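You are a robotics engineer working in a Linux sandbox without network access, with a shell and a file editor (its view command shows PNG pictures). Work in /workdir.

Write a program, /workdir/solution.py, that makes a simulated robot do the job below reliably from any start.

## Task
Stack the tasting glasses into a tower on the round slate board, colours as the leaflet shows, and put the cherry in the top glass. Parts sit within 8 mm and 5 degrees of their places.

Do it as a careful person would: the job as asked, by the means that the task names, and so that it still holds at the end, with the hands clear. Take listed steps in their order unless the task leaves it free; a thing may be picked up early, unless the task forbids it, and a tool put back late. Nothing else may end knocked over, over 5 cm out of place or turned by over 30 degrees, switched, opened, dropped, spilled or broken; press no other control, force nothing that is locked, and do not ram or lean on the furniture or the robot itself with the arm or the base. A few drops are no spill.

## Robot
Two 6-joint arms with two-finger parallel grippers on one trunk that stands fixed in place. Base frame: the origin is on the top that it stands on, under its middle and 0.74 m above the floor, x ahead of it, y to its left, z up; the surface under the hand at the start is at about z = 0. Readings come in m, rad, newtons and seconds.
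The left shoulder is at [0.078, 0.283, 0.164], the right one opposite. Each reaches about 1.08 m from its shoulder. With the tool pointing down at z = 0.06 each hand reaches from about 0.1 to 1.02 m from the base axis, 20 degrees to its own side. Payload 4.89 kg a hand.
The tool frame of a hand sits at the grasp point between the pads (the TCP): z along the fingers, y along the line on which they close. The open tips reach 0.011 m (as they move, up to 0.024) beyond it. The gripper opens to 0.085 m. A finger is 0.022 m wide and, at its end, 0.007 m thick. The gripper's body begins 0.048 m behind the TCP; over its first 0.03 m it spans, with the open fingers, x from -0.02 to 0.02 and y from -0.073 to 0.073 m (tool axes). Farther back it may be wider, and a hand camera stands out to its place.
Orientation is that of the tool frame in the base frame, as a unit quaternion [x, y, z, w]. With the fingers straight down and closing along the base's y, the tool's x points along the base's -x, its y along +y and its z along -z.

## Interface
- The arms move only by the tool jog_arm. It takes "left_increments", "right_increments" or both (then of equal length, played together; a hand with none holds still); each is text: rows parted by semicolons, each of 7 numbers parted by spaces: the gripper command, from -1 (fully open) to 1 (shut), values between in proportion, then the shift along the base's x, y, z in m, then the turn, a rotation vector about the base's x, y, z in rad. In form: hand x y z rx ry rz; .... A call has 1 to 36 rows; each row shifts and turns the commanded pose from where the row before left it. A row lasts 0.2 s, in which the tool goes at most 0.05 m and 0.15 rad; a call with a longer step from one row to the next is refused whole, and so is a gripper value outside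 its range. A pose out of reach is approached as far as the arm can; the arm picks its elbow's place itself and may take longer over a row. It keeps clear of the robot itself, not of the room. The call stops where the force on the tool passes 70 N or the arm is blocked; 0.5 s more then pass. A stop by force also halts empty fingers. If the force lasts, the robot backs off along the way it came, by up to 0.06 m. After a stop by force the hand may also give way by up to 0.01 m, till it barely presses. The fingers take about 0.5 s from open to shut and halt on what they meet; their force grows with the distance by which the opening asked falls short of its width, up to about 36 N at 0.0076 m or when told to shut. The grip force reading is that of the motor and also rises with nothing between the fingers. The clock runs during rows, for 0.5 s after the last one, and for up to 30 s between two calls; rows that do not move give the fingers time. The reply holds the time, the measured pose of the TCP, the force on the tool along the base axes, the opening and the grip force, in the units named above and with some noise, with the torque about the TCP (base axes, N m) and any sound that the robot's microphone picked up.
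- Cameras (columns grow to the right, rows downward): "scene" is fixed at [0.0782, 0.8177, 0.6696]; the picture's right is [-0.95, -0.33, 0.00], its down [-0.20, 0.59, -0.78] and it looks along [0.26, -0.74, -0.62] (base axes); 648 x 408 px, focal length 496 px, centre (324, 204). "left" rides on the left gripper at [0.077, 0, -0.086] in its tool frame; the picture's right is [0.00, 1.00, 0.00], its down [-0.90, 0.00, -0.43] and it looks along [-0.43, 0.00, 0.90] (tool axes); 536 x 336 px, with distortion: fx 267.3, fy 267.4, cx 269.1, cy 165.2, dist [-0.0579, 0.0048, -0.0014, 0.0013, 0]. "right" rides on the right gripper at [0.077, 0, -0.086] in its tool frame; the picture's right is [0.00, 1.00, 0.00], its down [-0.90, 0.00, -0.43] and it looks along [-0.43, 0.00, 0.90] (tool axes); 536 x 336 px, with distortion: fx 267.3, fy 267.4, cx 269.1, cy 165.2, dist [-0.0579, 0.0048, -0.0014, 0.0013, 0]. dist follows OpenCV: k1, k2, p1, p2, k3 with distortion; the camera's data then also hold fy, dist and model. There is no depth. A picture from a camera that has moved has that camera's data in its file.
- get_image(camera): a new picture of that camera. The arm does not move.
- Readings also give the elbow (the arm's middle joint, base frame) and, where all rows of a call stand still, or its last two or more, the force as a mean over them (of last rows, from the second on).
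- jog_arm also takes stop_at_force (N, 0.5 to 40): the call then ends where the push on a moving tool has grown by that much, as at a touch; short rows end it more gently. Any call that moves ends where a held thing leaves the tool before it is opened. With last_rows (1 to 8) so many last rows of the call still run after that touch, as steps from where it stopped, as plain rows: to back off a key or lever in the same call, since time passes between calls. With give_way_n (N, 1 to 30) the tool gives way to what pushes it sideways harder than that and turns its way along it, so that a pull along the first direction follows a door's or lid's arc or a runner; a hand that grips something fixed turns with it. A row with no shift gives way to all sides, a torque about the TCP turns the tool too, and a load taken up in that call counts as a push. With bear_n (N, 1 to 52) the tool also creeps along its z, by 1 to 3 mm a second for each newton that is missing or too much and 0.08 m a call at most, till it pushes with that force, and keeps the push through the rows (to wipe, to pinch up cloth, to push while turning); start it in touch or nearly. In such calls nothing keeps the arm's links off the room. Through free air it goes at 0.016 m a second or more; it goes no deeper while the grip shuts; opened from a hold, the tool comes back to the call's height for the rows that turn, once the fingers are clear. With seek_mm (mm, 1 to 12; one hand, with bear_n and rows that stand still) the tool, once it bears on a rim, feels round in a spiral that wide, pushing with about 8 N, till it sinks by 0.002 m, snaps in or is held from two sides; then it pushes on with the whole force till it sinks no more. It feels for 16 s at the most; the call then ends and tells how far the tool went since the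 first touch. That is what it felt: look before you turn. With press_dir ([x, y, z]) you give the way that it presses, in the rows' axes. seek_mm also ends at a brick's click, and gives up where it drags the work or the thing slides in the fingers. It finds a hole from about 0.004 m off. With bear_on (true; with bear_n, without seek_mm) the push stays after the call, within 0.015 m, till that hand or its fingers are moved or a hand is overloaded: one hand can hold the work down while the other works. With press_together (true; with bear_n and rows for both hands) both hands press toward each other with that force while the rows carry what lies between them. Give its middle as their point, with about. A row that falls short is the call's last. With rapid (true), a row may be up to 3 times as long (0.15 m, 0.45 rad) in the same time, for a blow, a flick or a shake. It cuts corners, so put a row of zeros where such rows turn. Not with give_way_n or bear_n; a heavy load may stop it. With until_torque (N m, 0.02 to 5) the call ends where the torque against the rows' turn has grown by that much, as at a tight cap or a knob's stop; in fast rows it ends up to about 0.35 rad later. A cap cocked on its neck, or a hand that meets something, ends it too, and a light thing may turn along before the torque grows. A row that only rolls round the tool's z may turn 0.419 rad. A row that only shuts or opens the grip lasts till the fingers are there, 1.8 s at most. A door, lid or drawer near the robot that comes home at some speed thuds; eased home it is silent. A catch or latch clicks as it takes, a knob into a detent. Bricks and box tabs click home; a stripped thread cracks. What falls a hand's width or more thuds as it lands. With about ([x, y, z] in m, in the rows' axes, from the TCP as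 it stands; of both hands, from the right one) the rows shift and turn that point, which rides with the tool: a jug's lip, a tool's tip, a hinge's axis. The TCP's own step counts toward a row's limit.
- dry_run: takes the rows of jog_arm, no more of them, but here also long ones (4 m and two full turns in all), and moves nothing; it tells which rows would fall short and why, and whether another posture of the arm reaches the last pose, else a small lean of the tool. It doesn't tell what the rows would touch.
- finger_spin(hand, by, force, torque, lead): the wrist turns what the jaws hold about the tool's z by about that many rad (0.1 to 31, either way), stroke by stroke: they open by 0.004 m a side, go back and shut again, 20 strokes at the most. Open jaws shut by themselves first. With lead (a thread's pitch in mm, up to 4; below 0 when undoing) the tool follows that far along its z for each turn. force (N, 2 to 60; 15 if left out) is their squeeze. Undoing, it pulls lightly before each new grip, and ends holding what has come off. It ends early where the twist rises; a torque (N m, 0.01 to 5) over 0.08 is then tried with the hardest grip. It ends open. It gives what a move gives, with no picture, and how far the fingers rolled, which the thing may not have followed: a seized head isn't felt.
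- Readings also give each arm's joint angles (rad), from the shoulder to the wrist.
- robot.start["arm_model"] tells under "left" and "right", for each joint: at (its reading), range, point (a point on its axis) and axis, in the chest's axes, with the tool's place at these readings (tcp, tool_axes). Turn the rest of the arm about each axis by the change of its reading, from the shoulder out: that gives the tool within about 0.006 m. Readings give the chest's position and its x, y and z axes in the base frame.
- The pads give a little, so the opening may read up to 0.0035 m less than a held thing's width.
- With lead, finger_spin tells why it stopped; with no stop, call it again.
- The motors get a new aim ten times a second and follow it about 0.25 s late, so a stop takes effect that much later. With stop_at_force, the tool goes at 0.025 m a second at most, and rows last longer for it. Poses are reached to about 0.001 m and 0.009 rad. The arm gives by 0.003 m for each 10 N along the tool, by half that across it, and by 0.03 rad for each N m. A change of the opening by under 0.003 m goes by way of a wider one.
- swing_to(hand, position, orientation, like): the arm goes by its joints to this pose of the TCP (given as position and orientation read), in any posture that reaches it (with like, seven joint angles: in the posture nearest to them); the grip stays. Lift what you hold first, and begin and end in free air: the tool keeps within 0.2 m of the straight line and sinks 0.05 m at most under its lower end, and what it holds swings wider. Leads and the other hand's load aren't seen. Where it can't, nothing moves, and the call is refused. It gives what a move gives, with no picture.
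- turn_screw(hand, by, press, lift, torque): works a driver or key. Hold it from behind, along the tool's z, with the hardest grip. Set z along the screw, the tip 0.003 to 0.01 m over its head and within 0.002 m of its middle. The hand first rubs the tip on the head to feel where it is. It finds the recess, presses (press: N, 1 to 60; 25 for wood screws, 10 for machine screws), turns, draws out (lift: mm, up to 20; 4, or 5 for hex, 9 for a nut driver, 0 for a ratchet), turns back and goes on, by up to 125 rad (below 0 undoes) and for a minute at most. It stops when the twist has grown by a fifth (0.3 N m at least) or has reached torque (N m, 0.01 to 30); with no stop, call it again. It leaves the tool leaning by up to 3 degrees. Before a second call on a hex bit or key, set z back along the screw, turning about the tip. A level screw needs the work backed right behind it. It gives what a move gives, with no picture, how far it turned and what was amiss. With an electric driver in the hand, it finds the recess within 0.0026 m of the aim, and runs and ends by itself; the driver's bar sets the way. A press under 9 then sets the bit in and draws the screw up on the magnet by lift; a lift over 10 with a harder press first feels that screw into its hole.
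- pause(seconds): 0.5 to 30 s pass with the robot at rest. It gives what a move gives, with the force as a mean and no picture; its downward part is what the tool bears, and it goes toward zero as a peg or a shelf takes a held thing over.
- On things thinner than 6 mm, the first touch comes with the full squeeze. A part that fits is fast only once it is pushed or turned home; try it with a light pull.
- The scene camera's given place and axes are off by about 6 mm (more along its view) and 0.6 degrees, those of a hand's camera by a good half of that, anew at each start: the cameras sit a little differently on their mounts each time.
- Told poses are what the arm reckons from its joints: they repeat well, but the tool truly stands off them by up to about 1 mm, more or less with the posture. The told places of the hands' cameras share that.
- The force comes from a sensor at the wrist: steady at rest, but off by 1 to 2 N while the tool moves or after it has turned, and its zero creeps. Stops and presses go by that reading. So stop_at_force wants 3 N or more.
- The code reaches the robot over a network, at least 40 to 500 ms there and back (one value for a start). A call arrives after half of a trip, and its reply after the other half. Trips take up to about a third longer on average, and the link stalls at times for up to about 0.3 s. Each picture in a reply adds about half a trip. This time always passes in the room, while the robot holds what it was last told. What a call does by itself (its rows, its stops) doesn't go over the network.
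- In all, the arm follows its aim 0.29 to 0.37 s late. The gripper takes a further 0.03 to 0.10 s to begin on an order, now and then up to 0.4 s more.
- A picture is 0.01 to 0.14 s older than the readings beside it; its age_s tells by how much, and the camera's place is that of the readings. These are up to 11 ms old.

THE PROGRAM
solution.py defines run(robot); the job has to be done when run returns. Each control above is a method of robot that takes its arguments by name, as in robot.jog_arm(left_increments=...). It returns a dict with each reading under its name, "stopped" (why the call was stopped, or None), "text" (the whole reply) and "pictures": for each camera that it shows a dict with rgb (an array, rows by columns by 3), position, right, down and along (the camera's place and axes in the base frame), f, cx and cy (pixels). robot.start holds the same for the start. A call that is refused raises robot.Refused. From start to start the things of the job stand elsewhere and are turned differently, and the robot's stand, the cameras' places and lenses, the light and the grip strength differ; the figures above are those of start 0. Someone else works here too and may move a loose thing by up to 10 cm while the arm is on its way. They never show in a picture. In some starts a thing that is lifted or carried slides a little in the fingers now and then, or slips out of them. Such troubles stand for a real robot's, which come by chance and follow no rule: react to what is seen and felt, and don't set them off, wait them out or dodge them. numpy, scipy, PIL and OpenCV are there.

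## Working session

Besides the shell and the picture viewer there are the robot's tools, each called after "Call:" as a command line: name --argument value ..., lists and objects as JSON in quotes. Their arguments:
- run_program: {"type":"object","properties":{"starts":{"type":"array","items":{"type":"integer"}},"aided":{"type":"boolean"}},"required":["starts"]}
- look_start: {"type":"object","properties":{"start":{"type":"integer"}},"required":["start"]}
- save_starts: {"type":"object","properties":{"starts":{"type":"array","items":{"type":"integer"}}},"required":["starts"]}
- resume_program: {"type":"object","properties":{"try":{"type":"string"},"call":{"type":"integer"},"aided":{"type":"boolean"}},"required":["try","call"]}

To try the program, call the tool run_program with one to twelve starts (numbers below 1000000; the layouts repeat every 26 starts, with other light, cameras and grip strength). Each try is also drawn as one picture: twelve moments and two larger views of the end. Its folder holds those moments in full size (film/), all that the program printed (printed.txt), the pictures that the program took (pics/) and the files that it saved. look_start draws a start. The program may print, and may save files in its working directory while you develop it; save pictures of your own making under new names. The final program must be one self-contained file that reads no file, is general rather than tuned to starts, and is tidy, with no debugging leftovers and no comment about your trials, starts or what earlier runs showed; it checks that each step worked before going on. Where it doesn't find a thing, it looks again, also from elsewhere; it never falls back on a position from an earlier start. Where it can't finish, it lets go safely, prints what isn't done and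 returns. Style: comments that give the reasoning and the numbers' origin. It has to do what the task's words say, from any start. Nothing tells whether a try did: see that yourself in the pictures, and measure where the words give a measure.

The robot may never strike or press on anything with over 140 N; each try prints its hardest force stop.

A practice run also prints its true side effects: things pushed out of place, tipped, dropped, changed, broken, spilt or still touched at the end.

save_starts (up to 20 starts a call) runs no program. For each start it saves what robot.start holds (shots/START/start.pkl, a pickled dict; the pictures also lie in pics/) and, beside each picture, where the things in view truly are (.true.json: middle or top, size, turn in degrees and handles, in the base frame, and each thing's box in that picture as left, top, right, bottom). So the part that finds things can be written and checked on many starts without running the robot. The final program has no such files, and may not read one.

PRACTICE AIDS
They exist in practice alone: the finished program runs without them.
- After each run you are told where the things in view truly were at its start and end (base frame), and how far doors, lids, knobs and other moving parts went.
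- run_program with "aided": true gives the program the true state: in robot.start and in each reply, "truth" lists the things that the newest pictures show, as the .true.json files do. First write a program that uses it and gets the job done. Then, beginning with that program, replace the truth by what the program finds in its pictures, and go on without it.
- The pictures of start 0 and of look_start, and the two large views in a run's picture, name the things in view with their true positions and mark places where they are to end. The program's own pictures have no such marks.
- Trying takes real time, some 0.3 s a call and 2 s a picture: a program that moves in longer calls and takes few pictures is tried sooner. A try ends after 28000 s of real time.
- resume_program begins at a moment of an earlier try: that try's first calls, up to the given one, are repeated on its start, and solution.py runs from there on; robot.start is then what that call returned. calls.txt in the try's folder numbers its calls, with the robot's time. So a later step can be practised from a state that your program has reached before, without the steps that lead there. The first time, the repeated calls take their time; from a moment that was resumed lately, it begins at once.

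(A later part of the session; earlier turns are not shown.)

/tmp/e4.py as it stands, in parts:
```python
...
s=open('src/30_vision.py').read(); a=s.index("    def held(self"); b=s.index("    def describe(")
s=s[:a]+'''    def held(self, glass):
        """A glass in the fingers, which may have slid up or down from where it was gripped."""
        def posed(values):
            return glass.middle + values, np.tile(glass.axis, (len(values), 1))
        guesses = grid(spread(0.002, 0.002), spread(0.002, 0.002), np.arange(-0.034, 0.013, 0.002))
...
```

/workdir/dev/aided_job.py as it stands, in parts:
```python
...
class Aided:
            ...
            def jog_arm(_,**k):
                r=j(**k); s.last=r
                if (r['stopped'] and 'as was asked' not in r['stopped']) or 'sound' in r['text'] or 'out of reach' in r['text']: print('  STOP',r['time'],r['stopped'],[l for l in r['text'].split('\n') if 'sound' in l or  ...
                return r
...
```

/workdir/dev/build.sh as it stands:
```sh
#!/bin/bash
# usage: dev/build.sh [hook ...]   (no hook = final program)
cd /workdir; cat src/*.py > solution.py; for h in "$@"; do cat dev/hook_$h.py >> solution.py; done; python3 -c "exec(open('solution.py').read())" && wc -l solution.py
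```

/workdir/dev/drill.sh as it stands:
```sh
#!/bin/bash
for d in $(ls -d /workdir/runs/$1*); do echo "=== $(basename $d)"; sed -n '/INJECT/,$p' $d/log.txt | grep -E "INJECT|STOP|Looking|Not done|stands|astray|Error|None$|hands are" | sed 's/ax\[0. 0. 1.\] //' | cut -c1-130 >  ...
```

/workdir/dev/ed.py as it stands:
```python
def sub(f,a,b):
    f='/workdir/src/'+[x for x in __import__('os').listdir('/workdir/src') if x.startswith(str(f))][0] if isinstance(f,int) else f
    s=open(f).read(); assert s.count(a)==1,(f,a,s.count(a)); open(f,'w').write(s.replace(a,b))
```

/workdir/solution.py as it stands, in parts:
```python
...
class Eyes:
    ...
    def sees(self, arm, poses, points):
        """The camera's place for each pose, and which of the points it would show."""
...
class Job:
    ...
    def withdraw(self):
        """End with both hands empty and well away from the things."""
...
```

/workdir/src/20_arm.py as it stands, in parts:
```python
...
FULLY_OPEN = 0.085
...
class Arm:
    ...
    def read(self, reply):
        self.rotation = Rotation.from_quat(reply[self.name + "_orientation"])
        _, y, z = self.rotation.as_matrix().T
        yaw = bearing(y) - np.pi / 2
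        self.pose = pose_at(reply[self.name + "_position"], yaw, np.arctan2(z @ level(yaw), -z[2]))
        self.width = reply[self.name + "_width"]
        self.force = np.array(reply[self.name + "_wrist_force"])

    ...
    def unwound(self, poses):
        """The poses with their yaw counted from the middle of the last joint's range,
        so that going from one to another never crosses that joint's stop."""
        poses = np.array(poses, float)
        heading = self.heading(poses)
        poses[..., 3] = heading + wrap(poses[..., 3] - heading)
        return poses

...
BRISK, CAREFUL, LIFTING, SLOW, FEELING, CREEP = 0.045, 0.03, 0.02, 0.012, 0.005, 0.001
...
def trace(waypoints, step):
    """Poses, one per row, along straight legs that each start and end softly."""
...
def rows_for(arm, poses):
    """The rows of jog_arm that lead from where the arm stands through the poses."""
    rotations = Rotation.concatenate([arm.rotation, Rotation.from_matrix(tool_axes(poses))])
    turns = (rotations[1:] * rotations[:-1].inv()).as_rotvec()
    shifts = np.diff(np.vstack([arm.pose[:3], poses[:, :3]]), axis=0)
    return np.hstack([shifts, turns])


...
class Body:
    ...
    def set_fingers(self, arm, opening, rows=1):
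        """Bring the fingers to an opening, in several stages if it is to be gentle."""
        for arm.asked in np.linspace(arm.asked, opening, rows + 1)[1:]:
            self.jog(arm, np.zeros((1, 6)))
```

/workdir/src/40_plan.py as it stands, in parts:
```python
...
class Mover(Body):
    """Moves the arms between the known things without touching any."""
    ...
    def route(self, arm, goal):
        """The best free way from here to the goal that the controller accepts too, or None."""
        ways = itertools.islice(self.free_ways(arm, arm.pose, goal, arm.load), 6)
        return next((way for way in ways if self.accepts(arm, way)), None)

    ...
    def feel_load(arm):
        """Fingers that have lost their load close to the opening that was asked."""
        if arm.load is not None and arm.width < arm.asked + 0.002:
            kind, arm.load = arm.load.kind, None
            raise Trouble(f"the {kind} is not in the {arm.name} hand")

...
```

```bash
cd /workdir && cat > dev/hook_drop2.py <<'EOF'


# ---- dev: let go of loads at random points of the carry, to practise the recovery (aided practice only) ----
_go=Mover.go; _done=[]; _rng=[]
def _g(s,arm,goal):
    if not _rng: _rng.append(np.random.default_rng(int(abs(_J.robot.start['pictures']['scene']['position'][0])*1e6)))
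    if arm.load is not None and len(_done)<5 and _rng[0].random()<0.45:
        way=s.route(arm,goal)
        if way is not None:
            _done.append(1); P=trace(arm.unwound([arm.pose,*way]),CAREFUL)
            n=int(_rng[0].integers(2,max(3,min(12,len(P)-3)))); R=rows_for(arm,P[1:n+3]); t=arm.asked
            txt=";".join(" ".join(f"{v:.6f}" for v in (1-2*(t+(0.022 if i>=n else 0))/FULLY_OPEN,*row)) for i,row in enumerate(R))
            r=s.robot.jog_arm(**{arm.name+'_increments':txt}); arm.read(r); s.set_fingers(arm,t)
            print('INJECT',len(_J.built),n,arm.pose,arm.width); s.feel_load(arm)
    return _go(s,arm,goal)
Mover.go=_g
EOF
dev/build.sh log drop2; sed -i 's/astray|Error/astray|reach.* ax|Error/' dev/drill.sh
```

```text
2006 solution.py
```

Call:
run_program --starts '[210,211,212,215,216,220]' --aided true

```text
start 210: the program ran to its end; ended at 821 s after 521 calls; force stops 0; side effects: none; picture: runs/029_start210/film.png
truly, at the start (base frame, m): round slate board middle [0.275, 0.027, 0.005], turned -82.0 degrees; blue tasting glass middle [0.148, 0.238, 0.03], turned -71.0 degrees; blue tasting glass middle [0.351, 0.297, 0.03], turned -17.0 degrees; clear tasting glass middle [0.326, -0.191, 0.03], turned -88.0 degrees; clear tasting glass middle [0.268, 0.237, 0.03], turned 7.0 degrees; clear tasting glass middle [0.226, -0.314, 0.03], turned 38.0 degrees; green tasting glass middle [0.437, -0.162, 0.03], turned 41.0 degrees; green tasting glass middle [0.461, 0.379, 0.03], turned 69.0 degrees; green tasting glass middle [0.436, -0.25, 0.03], turned -21.0 degrees; red tasting glass middle [0.225, 0.395, 0.03], turned -171.0 degrees; cocktail cherry middle [0.179, -0.156, 0.01], turned -121.0 degrees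; leaflet middle [0.594, -0.077, 0.133], turned -90.0 degrees; cherry dish middle [0.35, -0.38, 0.006], turned -90.0 degrees
truly, at the end (base frame, m): round slate board middle [0.275, 0.027, 0.005], turned -82.0 degrees; blue tasting glass middle [0.239, 0.021, 0.039], turned -63.0 degrees; blue tasting glass middle [0.297, -0.001, 0.039], turned -146.0 degrees; blue tasting glass middle [0.288, 0.06, 0.039], turned -18.0 degrees; clear tasting glass middle [0.473, -0.12, 0.023], turned -39.0 degrees; clear tasting glass middle [0.231, 0.082, 0.039], turned 7.0 degrees; clear tasting glass middle [0.252, -0.039, 0.039], turned 86.0 degrees; green tasting glass middle [0.36, -0.16, 0.03], turned 41.0 degrees; green tasting glass middle [0.461, 0.379, 0.03], turned 69.0 degrees; green tasting glass middle [0.436, -0.25, 0.03], turned -21.0 degrees; red tasting glass middle [0.225, 0.395, 0.03], turned -171.0 degrees; cherry dish middle [0.35, -0.38, 0.006], turned -90.0 degrees

start 211: the program ran to its end; ended at 1237 s after 585 calls; force stops 0; side effects: none; picture: runs/029_start211/film.png
truly, at the start (base frame, m): round slate board middle [0.337, -0.005, 0.005], turned -89.0 degrees; blue tasting glass middle [0.262, 0.334, 0.03], turned 0.0 degrees; blue tasting glass middle [0.365, -0.249, 0.03], turned 111.0 degrees; blue tasting glass middle [0.451, 0.364, 0.03], turned 155.0 degrees; clear tasting glass middle [0.505, -0.304, 0.03], turned 135.0 degrees; clear tasting glass middle [0.319, 0.222, 0.03], turned 43.0 degrees; clear tasting glass middle [0.258, -0.355, 0.03], turned 112.0 degrees; green tasting glass middle [0.079, -0.115, 0.03], turned -24.0 degrees; green tasting glass middle [0.346, 0.437, 0.03], turned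 67.0 degrees; red tasting glass middle [0.14, -0.019, 0.03], turned 155.0 degrees; cocktail cherry middle [0.329, -0.459, 0.01], turned 162.0 degrees; leaflet middle [0.606, 0.008, 0.133], turned -89.0 degrees; cherry dish middle [0.35, -0.38, 0.006], turned -90.0 degrees
truly, at the end (base frame, m): round slate board middle [0.337, -0.005, 0.005], turned -89.0 degrees; blue tasting glass middle [0.302, -0.005, 0.039], turned 71.0 degrees; blue tasting glass middle [0.356, -0.034, 0.039], turned 106.0 degrees; blue tasting glass middle [0.354, 0.028, 0.039], turned 155.0 degrees; clear tasting glass middle [0.301, 0.057, 0.039], turned 42.0 degrees; clear tasting glass middle [0.301, -0.068, 0.039], turned 141.0 degrees; green tasting glass middle [0.319, 0.025, 0.099], turned -69.0 degrees; green tasting glass middle [0.373, -0.004, 0.099], turned 67.0 degrees; green tasting glass middle [0.32, -0.036, 0.099], turned -168.0 degrees; cherry dish middle [0.35, -0.38, 0.006], turned -90.0 degrees

start 212: the program ran to its end; ended at 996 s after 560 calls; force stops 0; side effects: none; picture: runs/029_start212/film.png
truly, at the start (base frame, m): round slate board middle [0.31, 0.11, 0.005], turned -90.0 degrees; blue tasting glass middle [0.301, 0.333, 0.03], turned -40.0 degrees; blue tasting glass middle [0.281, -0.093, 0.03], turned 157.0 degrees; blue tasting glass middle [0.402, 0.295, 0.03], turned 90.0 degrees; clear tasting glass middle [0.426, -0.395, 0.03], turned 131.0 degrees; clear tasting glass middle [0.338, 0.572, 0.03], turned -97.0 degrees; clear tasting glass middle [0.389, -0.158, 0.03], turned -134.0 degrees; green tasting glass middle [0.115, -0.235, 0.03], turned 39.0 degrees; green tasting glass middle [0.263, 0.449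, 0.03], turned 20.0 degrees; green tasting glass middle [0.479, -0.218, 0.03], turned -165.0 degrees; red tasting glass middle [0.129, 0.088, 0.03], turned -59.0 degrees; cocktail cherry middle [0.257, -0.223, 0.01], turned -25.0 degrees; leaflet middle [0.585, 0.089, 0.133], turned -87.0 degrees; cherry dish middle [0.35, -0.28, 0.006], turned -90.0 degrees
truly, at the end (base frame, m): round slate board middle [0.31, 0.11, 0.005], turned -90.0 degrees; blue tasting glass middle [0.274, 0.109, 0.039], turned -40.0 degrees; blue tasting glass middle [0.328, 0.078, 0.039], turned 154.0 degrees; clear tasting glass middle [0.276, 0.048, 0.039], turned 131.0 degrees; clear tasting glass middle [0.274, 0.172, 0.039], turned -89.0 degrees; clear tasting glass middle [0.382, 0.11, 0.039], turned -134.0 degrees; green tasting glass middle [0.293, 0.079, 0.099], turned 54.0 degrees; green tasting glass middle [0.292, 0.14, 0.099], turned 17.0 degrees; green tasting glass middle [0.346, 0.11, 0.099], turned -165.0 degrees; red tasting glass middle [0.31, 0.11, 0.159], turned -60.0 degrees

start 215: the program ran to its end; ended at 1118 s after 660 calls; force stops 0; side effects: none; picture: runs/029_start215/film.png
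truly, at the start (base frame, m): round slate board middle [0.247, -0.038, 0.005], turned -87.0 degrees; blue tasting glass middle [0.283, 0.317, 0.03], turned -8.0 degrees; blue tasting glass middle [0.281, -0.483, 0.03], turned -158.0 degrees; blue tasting glass middle [0.288, 0.427, 0.03], turned 46.0 degrees; clear tasting glass middle [0.408, -0.209, 0.03], turned -7.0 degrees; clear tasting glass middle [0.429, 0.361, 0.03], turned 78.0 degrees; clear tasting glass middle [0.184, -0.215, 0.03], turned 114.0 degrees; green tasting glass middle [0.2, 0.166, 0.03], turned -163.0 degrees; green tasting glass middle [0.207, -0.333, 0.03], turned -75.0 degrees; red tasting glass middle [0.289, 0.167, 0.03], turned -4.0 degrees; cocktail cherry middle [0.487, -0.277, 0.01], turned -29.0 degrees; leaflet middle [0.602, -0.009, 0.133], turned -94.0 degrees
truly, at the end (base frame, m): round slate board middle [0.247, -0.038, 0.005], turned -87.0 degrees; blue tasting glass middle [0.268, -0.068, 0.039], turned -167.0 degrees; blue tasting glass middle [0.212, -0.04, 0.039], turned 46.0 degrees; clear tasting glass middle [0.319, -0.033, 0.039], turned -27.0 degrees; clear tasting glass middle [0.207, 0.022, 0.039], turned 79.0 degrees; clear tasting glass middle [0.215, -0.102, 0.039], turned 115.0 degrees; green tasting glass middle [0.284, -0.035, 0.099], turned -79.0 degrees; green tasting glass middle [0.228, -0.007, 0.099], turned -157.0 degrees; green tasting glass middle [0.231, -0.07, 0.099], turned -118.0 degrees; red tasting glass middle [0.247, -0.037, 0.159], turned -3.0 degrees; cocktail cherry middle [0.248, -0.038, 0.148], turned -28.0 degrees; cherry dish middle [0.35, -0.38, 0.006], turned -90.0 degrees

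start 216: the program ran to its end; ended at 1359 s after 653 calls; force stops 0; side effects: none; picture: runs/029_start216/film.png
truly, at the start (base frame, m): round slate board middle [0.264, 0.086, 0.005], turned -81.0 degrees; blue tasting glass middle [0.337, 0.273, 0.03], turned -113.0 degrees; blue tasting glass middle [0.281, -0.188, 0.03], turned -100.0 degrees; blue tasting glass middle [0.11, 0.299, 0.03], turned 120.0 degrees; clear tasting glass middle [0.284, -0.106, 0.03], turned 108.0 degrees; clear tasting glass middle [0.296, 0.487, 0.03], turned -148.0 degrees; clear tasting glass middle [0.184, -0.312, 0.03], turned 176.0 degrees; green tasting glass middle [0.539, -0.104, 0.03], turned 158.0 degrees; red tasting glass middle [0.508, 0.455, 0.03], turned 140.0 degrees; cocktail cherry middle [0.265, -0.298, 0.01], turned -174.0 degrees; leaflet middle [0.595, 0.162, 0.133], turned -86.0 degrees; cherry dish middle [0.35, -0.28, 0.006], turned -90.0 degrees
truly, at the end (base frame, m): round slate board middle [0.264, 0.086, 0.005], turned -81.0 degrees; blue tasting glass middle [0.287, 0.059, 0.039], turned -100.0 degrees; blue tasting glass middle [0.228, 0.08, 0.039], turned 86.0 degrees; clear tasting glass middle [0.337, 0.097, 0.039], turned 108.0 degrees; clear tasting glass middle [0.219, 0.14, 0.039], turned 95.0 degrees; clear tasting glass middle [0.238, 0.02, 0.039], turned -139.0 degrees; green tasting glass middle [0.252, 0.051, 0.099], turned -87.0 degrees; green tasting glass middle [0.242, 0.113, 0.099], turned 162.0 degrees; green tasting glass middle [0.302, 0.091, 0.099], turned 143.0 degrees; red tasting glass middle [0.264, 0.086, 0.159], turned 140.0 degrees

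start 220: the program ran to its end; ended at 1253 s after 602 calls; force stops 0; side effects: none; picture: runs/029_start220/film.png
truly, at the start (base frame, m): round slate board middle [0.248, 0.103, 0.005], turned -1.0 degrees; blue tasting glass middle [0.418, 0.292, 0.03], turned -130.0 degrees; blue tasting glass middle [0.208, -0.111, 0.03], turned 22.0 degrees; blue tasting glass middle [0.435, 0.463, 0.03], turned 22.0 degrees; clear tasting glass middle [0.525, -0.101, 0.03], turned 25.0 degrees; clear tasting glass middle [0.218, 0.332, 0.03], turned 66.0 degrees; clear tasting glass middle [0.375, -0.124, 0.03], turned 126.0 degrees; green tasting glass middle [0.154, -0.264, 0.03], turned -145.0 degrees; green tasting glass middle [0.418, 0.19, 0.03], turned -107.0 degrees; green tasting glass middle [0.354, -0.391, 0.03], turned 104.0 degrees; red tasting glass middle [0.36, 0.621, 0.03], turned 60.0 degrees; cocktail cherry middle [0.528, -0.228, 0.01], turned -26.0 degrees; leaflet middle [0.589, 0.183, 0.133], turned -96.0 degrees; cherry dish middle [0.35, -0.28, 0.006], turned -90.0 degrees
truly, at the end (base frame, m): round slate board middle [0.248, 0.103, 0.005], turned -1.0 degrees; blue tasting glass middle [0.28, 0.121, 0.039], turned 75.0 degrees; blue tasting glass middle [0.248, 0.068, 0.039], turned 22.0 degrees; blue tasting glass middle [0.218, 0.122, 0.039], turned 22.0 degrees; clear tasting glass middle [0.31, 0.067, 0.039], turned 55.0 degrees; clear tasting glass middle [0.249, 0.174, 0.039], turned 66.0 degrees; clear tasting glass middle [0.186, 0.069, 0.039], turned 92.0 degrees; green tasting glass middle [0.218, 0.086, 0.099], turned -145.0 degrees; green tasting glass middle [0.249, 0.139, 0.099], turned -108.0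 degrees; green tasting glass middle [0.28, 0.085, 0.099], turned 105.0 degrees; red tasting glass middle [0.248, 0.103, 0.159], turned 59.0 degrees; leaflet middle [0.589, 0.183, 0.133], turned -96.0 degrees
```

```bash
cd /workdir && dev/drill.sh 029 24 | grep -v "is not in the"
```

```text
=== 029_start210
INJECT 0 2 [ 0.1871  0.144   0.1295 -4.4578  0.2447] 0.0401
reach 119 177.2 glass/blue [0.138  0.2091 0.03  ] s0.94 n4.0 ('left', array([-1.31, -0.25]), array([ 0.238,  0.025,  0.056, -1.309
INJECT 0 8 [ 0.2384  0.0244  0.1297 -1.3117 -0.2435] 0.0401
reach 160 243.8 glass/blue [0.2314 0.0337 0.039 ] s0.91 n2.7 ('left', array([0.52, 0.  ]), array([0.239, 0.021, 0.056, 0.524, 0.  
INJECT 0 2 [0.2387 0.0212 0.1299 0.5302 0.0014] 0.0511
reach 182 277.2 glass/blue [0.3497 0.297  0.03  ] s0.90 n5.6 ('left', array([0.52, 0.  ]), array([0.287, 0.06 , 0.056, 0.524, 0.  
reach 203 317.9 glass/blue [ 0.0716 -0.0903  0.03  ] s0.89 n3.3 ('right', array([2.36, 0.  ]), array([ 0.297, -0.001,  0.056,  2.3
  STOP 209 jog_arm 328.0 stopped in row 7 (right hand): the held thing left the tool; the commanded pose  []
reach 222 344.1 glass/blue [ 0.0679 -0.0936  0.03  ] s0.93 n3.0 ('right', array([2.36, 0.  ]), array([ 0.297, -0.001,  0.056,  2.3
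reach 243 386.4 glass/clear [ 0.2254 -0.3137  0.03  ] s0.74 n4.9 ('right', array([-2.62,  0.25]), array([ 0.247, -0.043,  0.056, -
reach 262 422.1 glass/clear [ 0.3252 -0.1908  0.03  ] s0.74 n5.4 ('right', array([0.26, 0.  ]), array([0.345, 0.037, 0.056, 0.262,
INJECT 4 10 [ 0.41   -0.0273  0.1299  0.2606  0.0025] 0.0403
reach 298 480.2 glass/clear [0.2682 0.2372 0.03  ] s0.78 n4.0 ('left', array([-0.79,  0.  ]), array([ 0.23 ,  0.083,  0.056, -0.78
reach 317 513.0 glass/clear [0.4321 0.0116 0.0234] ax[0.34 0.94 0.08] s0.77 n3.0 ('left', array([-1.92,  0.6 ]), array([ 0.437, -0
INJECT 5 8 [ 0.4383 -0.0184  0.1298 -2.5726 -0.4128] 0.0396
reach 346 563.8 glass/clear [ 0.4726 -0.1207  0.0234] ax[-0.42 -0.9   0.08] s0.74 n1.9 None
reach 350 571.2 glass/green [ 0.436 -0.162  0.03 ] s0.81 n2.0 ('right', array([1.05, 0.  ]), array([ 0.36 , -0.16 ,  0.047,  1.047
reach 373 611.9 glass/clear [ 0.471  -0.1214  0.0234] ax[-0.42 -0.9   0.08] s0.66 n2.8 None
Looking again: no hand can take the clear glass
... 73
Not done: too much went wrong. 5 of 10 glasses are in place, and the cherry is not seen in the top glass.
=== 029_start211
INJECT 0 2 [ 0.2069  0.2767  0.1293 -0.5211 -0.2436] 0.0402
reach 103 197.7 glass/blue [0.2512 0.3336 0.03  ] s0.92 n3.0 ('left', array([-0.79, -0.25]), array([ 0.299, -0.003,  0.056, -0.785
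  STOP 111 jog_arm 215.8  ['heard: thud']
INJECT 0 9 [ 0.2364  0.1623  0.1293 -0.7858 -0.2498] 0.0402
reach 137 270.0 glass/blue [0.2199 0.2104 0.03  ] s0.94 n3.0 ('left', array([0.79, 0.  ]), array([ 0.301, -0.005,  0.056,  0.785, 
INJECT 0 5 [0.2861 0.033  0.1296 0.7904 0.0003] 0.0406
reach 174 338.3 glass/blue [ 0.3647 -0.2495  0.03  ] s0.89 n5.9 ('right', array([2.09, 0.  ]), array([ 0.355, -0.035,  0.056,  2.0
  STOP 182 jog_arm 353.6  ['heard: thud']
INJECT 0 4 [ 0.3591 -0.1003  0.1302 -4.1799 -0.0002] 0.0402
reach 210 411.7 glass/blue [0.4513 0.3635 0.03  ] s0.90 n4.0 ('left', array([0.52, 0.  ]), array([0.354, 0.027, 0.056, 0.524, 0.  
reach 231 464.2 glass/blue [0.217  0.1372 0.0234] ax[-0.7   0.7   0.08] s0.87 n3.0 ('right', array([-0.79,  0.6 ]), array([ 0.202,
INJECT 1 9 [ 0.2024  0.1423  0.1292 -0.7796 -0.4585] 0.0406
reach 269 545.8 glass/blue [0.2538 0.0912 0.0234] ax[ 0.64 -0.76  0.08] s0.63 n2.2 ('left', array([2.27, 0.  ]), array([0.203, 0.1
reach 299 610.3 glass/blue [ 0.3801 -0.219   0.0234] ax[ 0.3  -0.95  0.08] s0.84 n3.0 ('right', array([-1.27, -0.9 ]), array([ 0.3
reach 327 667.5 glass/blue [ 0.38   -0.2199  0.03  ] s0.94 n3.0 ('right', array([1.05, 0.  ]), array([ 0.355, -0.035,  0.056,  1.0
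reach 348 714.4 glass/blue [0.2159 0.1146 0.0234] ax[ 0.54 -0.84  0.08] s0.82 n3.0 ('left', array([-1.  , -0.75]), array([0.198, 0
reach 375 771.7 glass/blue [0.2002 0.1392 0.03  ] s0.93 n3.0 ('left', array([0., 0.]), array([ 0.301, -0.005,  0.056,  0.   ,  0. 
reach 394 812.2 glass/clear [0.3185 0.2213 0.03  ] s0.76 n2.2 ('left', array([-1.05,  0.  ]), array([ 0.3  ,  0.057,  0.056, -1.04
reach 415 859.1 glass/clear [ 0.2583 -0.3553  0.03  ] s0.71 n4.5 ('right', array([-2.62,  0.25]), array([ 0.301, -0.07 ,  0.056, -
... 32
The tower stands, with the cherry in the top glass.
=== 029_start212
INJECT 1 3 [ 0.3711  0.2308  0.1305 -0.002   0.002 ] 0.0404
reach 140 237.8 glass/blue [ 0.2806 -0.0926  0.03  ] s0.89 n6.1 ('right', array([-0.52,  0.  ]), array([ 0.328,  0.079,  0.056, -0
Looking again: the blue glass is not where it was
reach 173 285.6 glass/blue [ 0.2094 -0.0401  0.03  ] s0.93 n3.8 ('right', array([2.36, 0.  ]), array([0.328, 0.079, 0.056, 2.356, 
reach 189 317.1 glass/blue [0.2645 0.3707 0.0234] ax[-0.92 -0.38  0.08] s0.82 n2.6 None
reach 195 330.6 glass/green [0.2611 0.4493 0.03  ] s0.89 n5.3 ('left', array([-0.26, -0.25]), array([ 0.357,  0.441,  0.047, -0.26
  STOP 203 jog_arm 344.5  ['heard: thud']
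INJECT 2 4 [ 0.3569  0.4406  0.1297 -0.2534 -0.2414] 0.0404
reach 219 366.8 glass/blue [0.2658 0.3704 0.0234] ax[-0.9  -0.42  0.08] s0.84 n2.8 ('right', array([0.44, 0.  ]), array([0.335, 0.
reach 250 425.1 glass/blue [0.3397 0.319  0.0234] ax[-0.84 -0.54  0.08] s0.87 n3.0 ('right', array([0.57, 0.6 ]), array([ 0.342,  
reach 280 484.4 glass/blue [0.3402 0.3202 0.03  ] s0.94 n3.0 ('left', array([1.05, 0.  ]), array([0.328, 0.141, 0.056, 1.047, 0.  
  STOP 288 jog_arm 496.9  ['heard: thud']
INJECT 2 2 [0.3368 0.2825 0.13   1.049  0.0003] 0.0404
reach 314 536.4 glass/blue [0.3392 0.3207 0.03  ] s0.93 n3.0 ('left', array([1.05, 0.  ]), array([0.328, 0.141, 0.056, 1.047, 0.  
reach 333 571.7 glass/clear [0.3371 0.5717 0.03  ] s0.78 n3.0 ('left', array([2.09, 0.  ]), array([0.274, 0.171, 0.056, 2.094, 0. 
  STOP 341 jog_arm 586.0  ['heard: thud']
INJECT 3 7 [ 0.4798  0.4195  0.1302 -4.1933 -0.002 ] 0.0396
reach 355 608.5 glass/clear [0.46   0.4385 0.03  ] s0.82 n3.0 ('left', array([-1.05,  0.  ]), array([ 0.274,  0.171,  0.056, -1.04
reach 376 648.9 glass/clear [ 0.3884 -0.1581  0.03  ] s0.76 n3.0 ('right', array([0., 0.]), array([0.381, 0.11 , 0.056, 0.   , 0. 
  STOP 384 jog_arm 662.3  ['heard: thud']
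... 34
The tower stands, with the cherry in the top glass.
=== 029_start215
INJECT 1 3 [ 0.3894  0.2773  0.13    0.0548 -0.2488] 0.04
reach 124 213.9 glass/blue [ 0.2819 -0.4822  0.03  ] s0.89 n4.9 ('right', array([-0.26, -0.25]), array([ 0.264, -0.067,  0.056, -0
  STOP 132 jog_arm 229.6  ['heard: thud']
INJECT 1 10 [ 0.2717 -0.2472  0.1599 -0.2631 -0.2492] 0.0397
reach 158 273.5 glass/blue [ 0.2779 -0.3103  0.03  ] s0.93 n3.0 ('right', array([ 0.  , -0.25]), array([ 0.264, -0.067,  0.056, -0
  STOP 176 dry_run 309.2  ['right hand would fall short: row 10 (row 10: the arm would meet the other arm; short by 0.004 m and 0.
  STOP 177 dry_run 309.2  ['right hand would fall short: row 14 (row 14: the arm would meet the other arm; short by 0.004 m and 0.
  STOP 178 dry_run 309.2  ['right hand would fall short: row 12 (row 12: the arm would meet the other arm; short by 0.004 m and 0.
  STOP 179 dry_run 309.2  ['right hand would fall short: row 10 (row 10: the arm would meet the other arm; short by 0.004 m and 0.
  STOP 180 dry_run 309.2  ['right hand would fall short: row 13 (row 13: the arm would meet the other arm; short by 0.004 m and 0.
  STOP 181 dry_run 309.2  ['right hand would fall short: row 14 (row 14: the arm would meet the other arm; short by 0.004 m and 0.
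  STOP 182 dry_run 309.2  ['right hand would fall short: row 10 (row 10: the arm would meet the other arm; short by 0.004 m and 0.
  STOP 183 dry_run 309.2  ['right hand would fall short: row 14 (row 14: the arm would meet the other arm; short by 0.004 m and 0.
  STOP 184 dry_run 309.2  ['right hand would fall short: row 12 (row 12: the arm would meet the other arm; short by 0.004 m and 0.
  STOP 185 dry_run 309.2  ['right hand would fall short: row 10 (row 10: the arm would meet the other arm; short by 0.004 m and 0.
  STOP 186 dry_run 309.2  ['right hand would fall short: row 13 (row 13: the arm would meet the other arm; short by 0.004 m and 0.
  STOP 187 dry_run 309.2  ['right hand would fall short: row 14 (row 14: the arm would meet the other arm; short by 0.004 m and 0.
reach 193 323.4 glass/blue [0.2839 0.296  0.0234] ax[-1.    0.04  0.08] s0.88 n3.0 ('left', array([-0.04, -0.15]), array([ 0.339, 
Looking again: the blue glass is not where it was
  STOP 209 dry_run 345.8  ['right hand would fall short: row 12, 13 (row 12: the arm would meet the other arm; short by 0.003 m an
  STOP 210 dry_run 345.8  ['right hand would fall short: row 16, 17 (row 16: the arm would meet the other arm; short by 0.004 m an
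  STOP 211 dry_run 345.8  ['right hand would fall short: row 15, 16 (row 15: the arm would meet the other arm; short by 0.003 m an
... 77
The tower stands, with the cherry in the top glass.
=== 029_start216
INJECT 0 7 [ 0.2242  0.0863  0.1297 -4.6979  0.7531] 0.04
reach 162 316.4 glass/blue [ 0.2815 -0.1895  0.03  ] s0.84 n6.5 ('right', array([1.57, 0.  ]), array([0.287, 0.058, 0.056, 1.571, 
reach 183 360.5 glass/blue [0.3361 0.2722 0.03  ] s0.88 n6.3 ('left', array([1.31, 0.  ]), array([0.277, 0.119, 0.056, 1.309, 0.  
reach 204 416.9 glass/blue [-0.0584  0.1506  0.0234] ax[-0.67  0.73  0.08] s0.78 n3.2 ('right', array([-0.83,  0.3 ]), array([ 0.1
  STOP 212 jog_arm 434.8  ['heard: thud']
INJECT 2 9 [-0.0274  0.226   0.1302 -0.2793 -0.3332] 0.04
reach 231 481.9 glass/blue [-0.0702  0.2787  0.0234] ax[-0.54  0.84  0.08] s0.82 n2.8 ('right', array([-1. ,  0.3]), array([ 0.123
  STOP 239 jog_arm 497.7  ['heard: thud']
INJECT 2 2 [-0.0365  0.2648  0.1297 -0.6916  0.0043] 0.04
reach 257 539.8 glass/blue [-0.0767  0.3033  0.0234] ax[-0.64  0.76  0.08] s0.83 n2.0 ('right', array([-0.87,  0.  ]), array([0.12
Looking again: the blue glass is not where it was
reach 274 588.5 glass/blue [-0.0758  0.3037  0.0234] ax[-0.64  0.76  0.08] s0.77 n2.0 ('right', array([2.27, 0.  ]), array([ 0.126
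  STOP 282 jog_arm 605.6  ['heard: thud']
INJECT 2 10 [0.0438 0.2161 0.1296 0.7365 0.0042] 0.0403
reach 299 639.7 glass/blue [0.08   0.2878 0.03  ] ax[-0. -0. -1.] s0.86 n3.0 ('left', array([-1.31, -1.2 ]), array([ 0.34 ,  0.282
reach 326 694.9 glass/blue [0.3353 0.2787 0.0234] ax[-0.04 -1.    0.08] s0.74 n3.0 ('left', array([1.53, 0.3 ]), array([ 0.342,  0
reach 351 749.0 glass/blue [0.3404 0.2803 0.03  ] s0.90 n2.0 ('left', array([0.26, 0.  ]), array([0.229, 0.08 , 0.056, 0.262, 0.  
Looking again: the blue glass is not where it was
reach 381 800.2 glass/blue [0.4216 0.2304 0.03  ] s0.90 n2.9 ('left', array([0.26, 0.  ]), array([0.229, 0.08 , 0.056, 0.262, 0.  
reach 400 840.0 glass/clear [0.2948 0.487  0.03  ] s0.46 n5.1 ('left', array([-0.79, -0.25]), array([ 0.217,  0.143,  0.056, -0.78
... 37
The tower stands, with the cherry in the top glass.
=== 029_start220
INJECT 1 8 [ 0.3087  0.2076  0.1307 -0.3477  0.0086] 0.0404
reach 141 277.4 glass/blue [0.3411 0.2976 0.03  ] s0.93 n3.8 ('left', array([0.26, 0.  ]), array([0.279, 0.121, 0.056, 0.262, 0.  
  STOP 149 jog_arm 292.2  ['heard: thud']
INJECT 1 3 [0.3114 0.2096 0.1301 0.2547 0.0022] 0.0396
reach 177 343.5 glass/blue [ 0.2079 -0.1107  0.03  ] s0.91 n5.8 ('right', array([-0.79,  0.  ]), array([ 0.247,  0.068,  0.056, -0
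reach 198 390.6 glass/blue [0.3108 0.1817 0.0324] ax[-0.17 -0.98  0.08] s0.78 n2.5 ('left', array([1.4, 0. ]), array([ 0.342,  0.2
reach 225 447.4 glass/blue [0.3393 0.2825 0.0234] ax[0.3  0.95 0.08] s0.83 n3.0 ('left', array([ 1.27, -1.2 ]), array([0.34 , 0.27
INJECT 2 9 [ 0.3423  0.2885  0.1301  1.311  -0.145 ] 0.04
reach 261 519.8 glass/blue [0.324  0.2142 0.0234] ax[-0.26 -0.96  0.08] s0.73 n2.5 ('right', array([-1.83, -0.75]), array([ 0.339,
reach 295 591.6 glass/blue [0.3428 0.2787 0.03  ] s0.93 n3.0 ('left', array([0.52, 0.  ]), array([0.279, 0.121, 0.056, 0.524, 0.  
reach 316 637.2 glass/clear [0.2181 0.3323 0.03  ] s0.75 n3.0 ('right', array([-1.57,  0.  ]), array([ 0.249,  0.175,  0.056, -1.5
reach 335 677.8 glass/clear [ 0.3748 -0.1226  0.03  ] s0.77 n6.7 ('right', array([0.52, 0.  ]), array([0.185, 0.069, 0.056, 0.524,
INJECT 4 11 [0.1953 0.0333 0.1297 0.5201 0.0049] 0.0396
reach 380 769.2 glass/clear [ 0.5251 -0.0998  0.03  ] s0.70 n2.3 ('right', array([-1.05,  0.  ]), array([ 0.309,  0.067,  0.056, -
reach 401 813.9 glass/clear [ 0.1941 -0.0685  0.0234] ax[-0.26 -0.96  0.08] s0.81 n4.0 ('right', array([1.31, 0.3 ]), array([ 0.17
  STOP 410 jog_arm 832.4  ['heard: thud']
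INJECT 5 4 [ 0.1861 -0.0769  0.1298  1.4908 -0.2898] 0.0404
reach 441 897.9 glass/clear [ 0.1779 -0.1185  0.0234] ax[-0.22 -0.97  0.08] s0.80 n3.0 ('left', array([-1.79, -0.75]), array([ 0.1
reach 470 963.7 glass/clear [ 0.1792 -0.1188  0.03  ] s0.81 n3.0 ('right', array([0.52, 0.  ]), array([0.185, 0.069, 0.056, 0.524,
... 30
The tower stands, with the cherry in the top glass.
```

```bash
cd /workdir
cat > /tmp/e10.py <<'EOF'
import sys; sys.path.insert(0,'/workdir/dev')
from ed import sub
sub(10,'''import itertools
''','''"""Stack the tasting glasses into a tower on the slate board and put the cherry in the top glass.

The hand cameras survey the table, are calibrated on the slate's rings and read the colours
off the leaflet. Each glass is then gripped at its rim, carried low along a way that is free
for the whole arm, lowered until it is felt to stand, and checked in a picture. Whenever
something is not as expected, the robot looks again and goes on from what it sees.
"""

import itertools
''')
sub(60,'''    except (GiveUp, Trouble) as reason:
''','''    except Exception as reason:     # whatever it is, the hands still have to let go safely
''')
sub(60,'''    finally:
        job.withdraw()
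''','''    job.withdraw()
''')
EOF
python3 /tmp/e10.py; dev/build.sh; awk 'length>120{print FILENAME":"FNR": "length}' src/*.py; python3 -m pyflakes solution.py 2>&1 | head -3
python3 - <<'EOF'
import ast,re,collections
s=open('/workdir/solution.py').read(); t=ast.parse(s)
defs=[n.name for n in ast.walk(t) if isinstance(n,(ast.FunctionDef,ast.ClassDef))]+[x.id for n in t.body if isinstance(n,ast.Assign) for x in ast.walk(n.targets[0]) if isinstance(x,ast.Name)]
used=collections.Counter([n.id for n in ast.walk(t) if isinstance(n,ast.Name) and isinstance(n.ctx,ast.Load)]+[n.attr for n in ast.walk(t) if isinstance(n,ast.Attribute) and isinstance(n.ctx,ast.Load)])
print('unused defs',[d for d in set(defs) if not used[d] and not d.startswith('__')])
print('unused attrs',{n.attr for n in ast.walk(t) if isinstance(n,ast.Attribute) and isinstance(n.ctx,ast.Store)}-{n.attr for n in ast.walk(t) if isinstance(n,ast.Attribute) and isinstance(n.ctx,ast.Load)})
for f in ast.walk(t):
    if isinstance(f,ast.FunctionDef):
        st={n.id for n in ast.walk(f) if isinstance(n,ast.Name) and isinstance(n.ctx,ast.Store)}|{a.arg for a in f.args.args}
        ld={n.id for n in ast.walk(f) if isinstance(n,ast.Name) and isinstance(n.ctx,ast.Load)}
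        u=st-ld-{'_','self'}
        if u: print(f.name,u)
EOF
grep -n -i "trial\|start \|starts\|run \|tested\|earlier\|debug\|todo" solution.py | grep "#\|\"\"\"" | cut -c1-150; tail -5 solution.py | cat -A | tail -3
```

```text
1945 solution.py
src/40_plan.py:46: 122
src/45_look.py:100: 121
src/60_job.py:310: 121
python3.13: No module named pyflakes
unused defs []
unused attrs {'force'}
describe {'found'}
289:    """One arm's shape and inverse kinematics, in the posture that it starts in:
409:    """Poses, one per row, along straight legs that each start and end softly."""
459:        # A dry run takes 36 rows at most, but long ones: the corners and some 20 poses between them.
896:    across = [page.point(run, 0 * run + down) for down in (0, 1, 1)]    # the lower edge shows best
1105:        move can fall short although its dry run did not, so the move itself has to tell."""
        print(f"Not done: {reason}. {len(job.built)} of 10 glasses are in place, and the cherry is "$
              f"{'' if job.cherry else 'not seen '}in the top glass.")$
    job.withdraw()$
```

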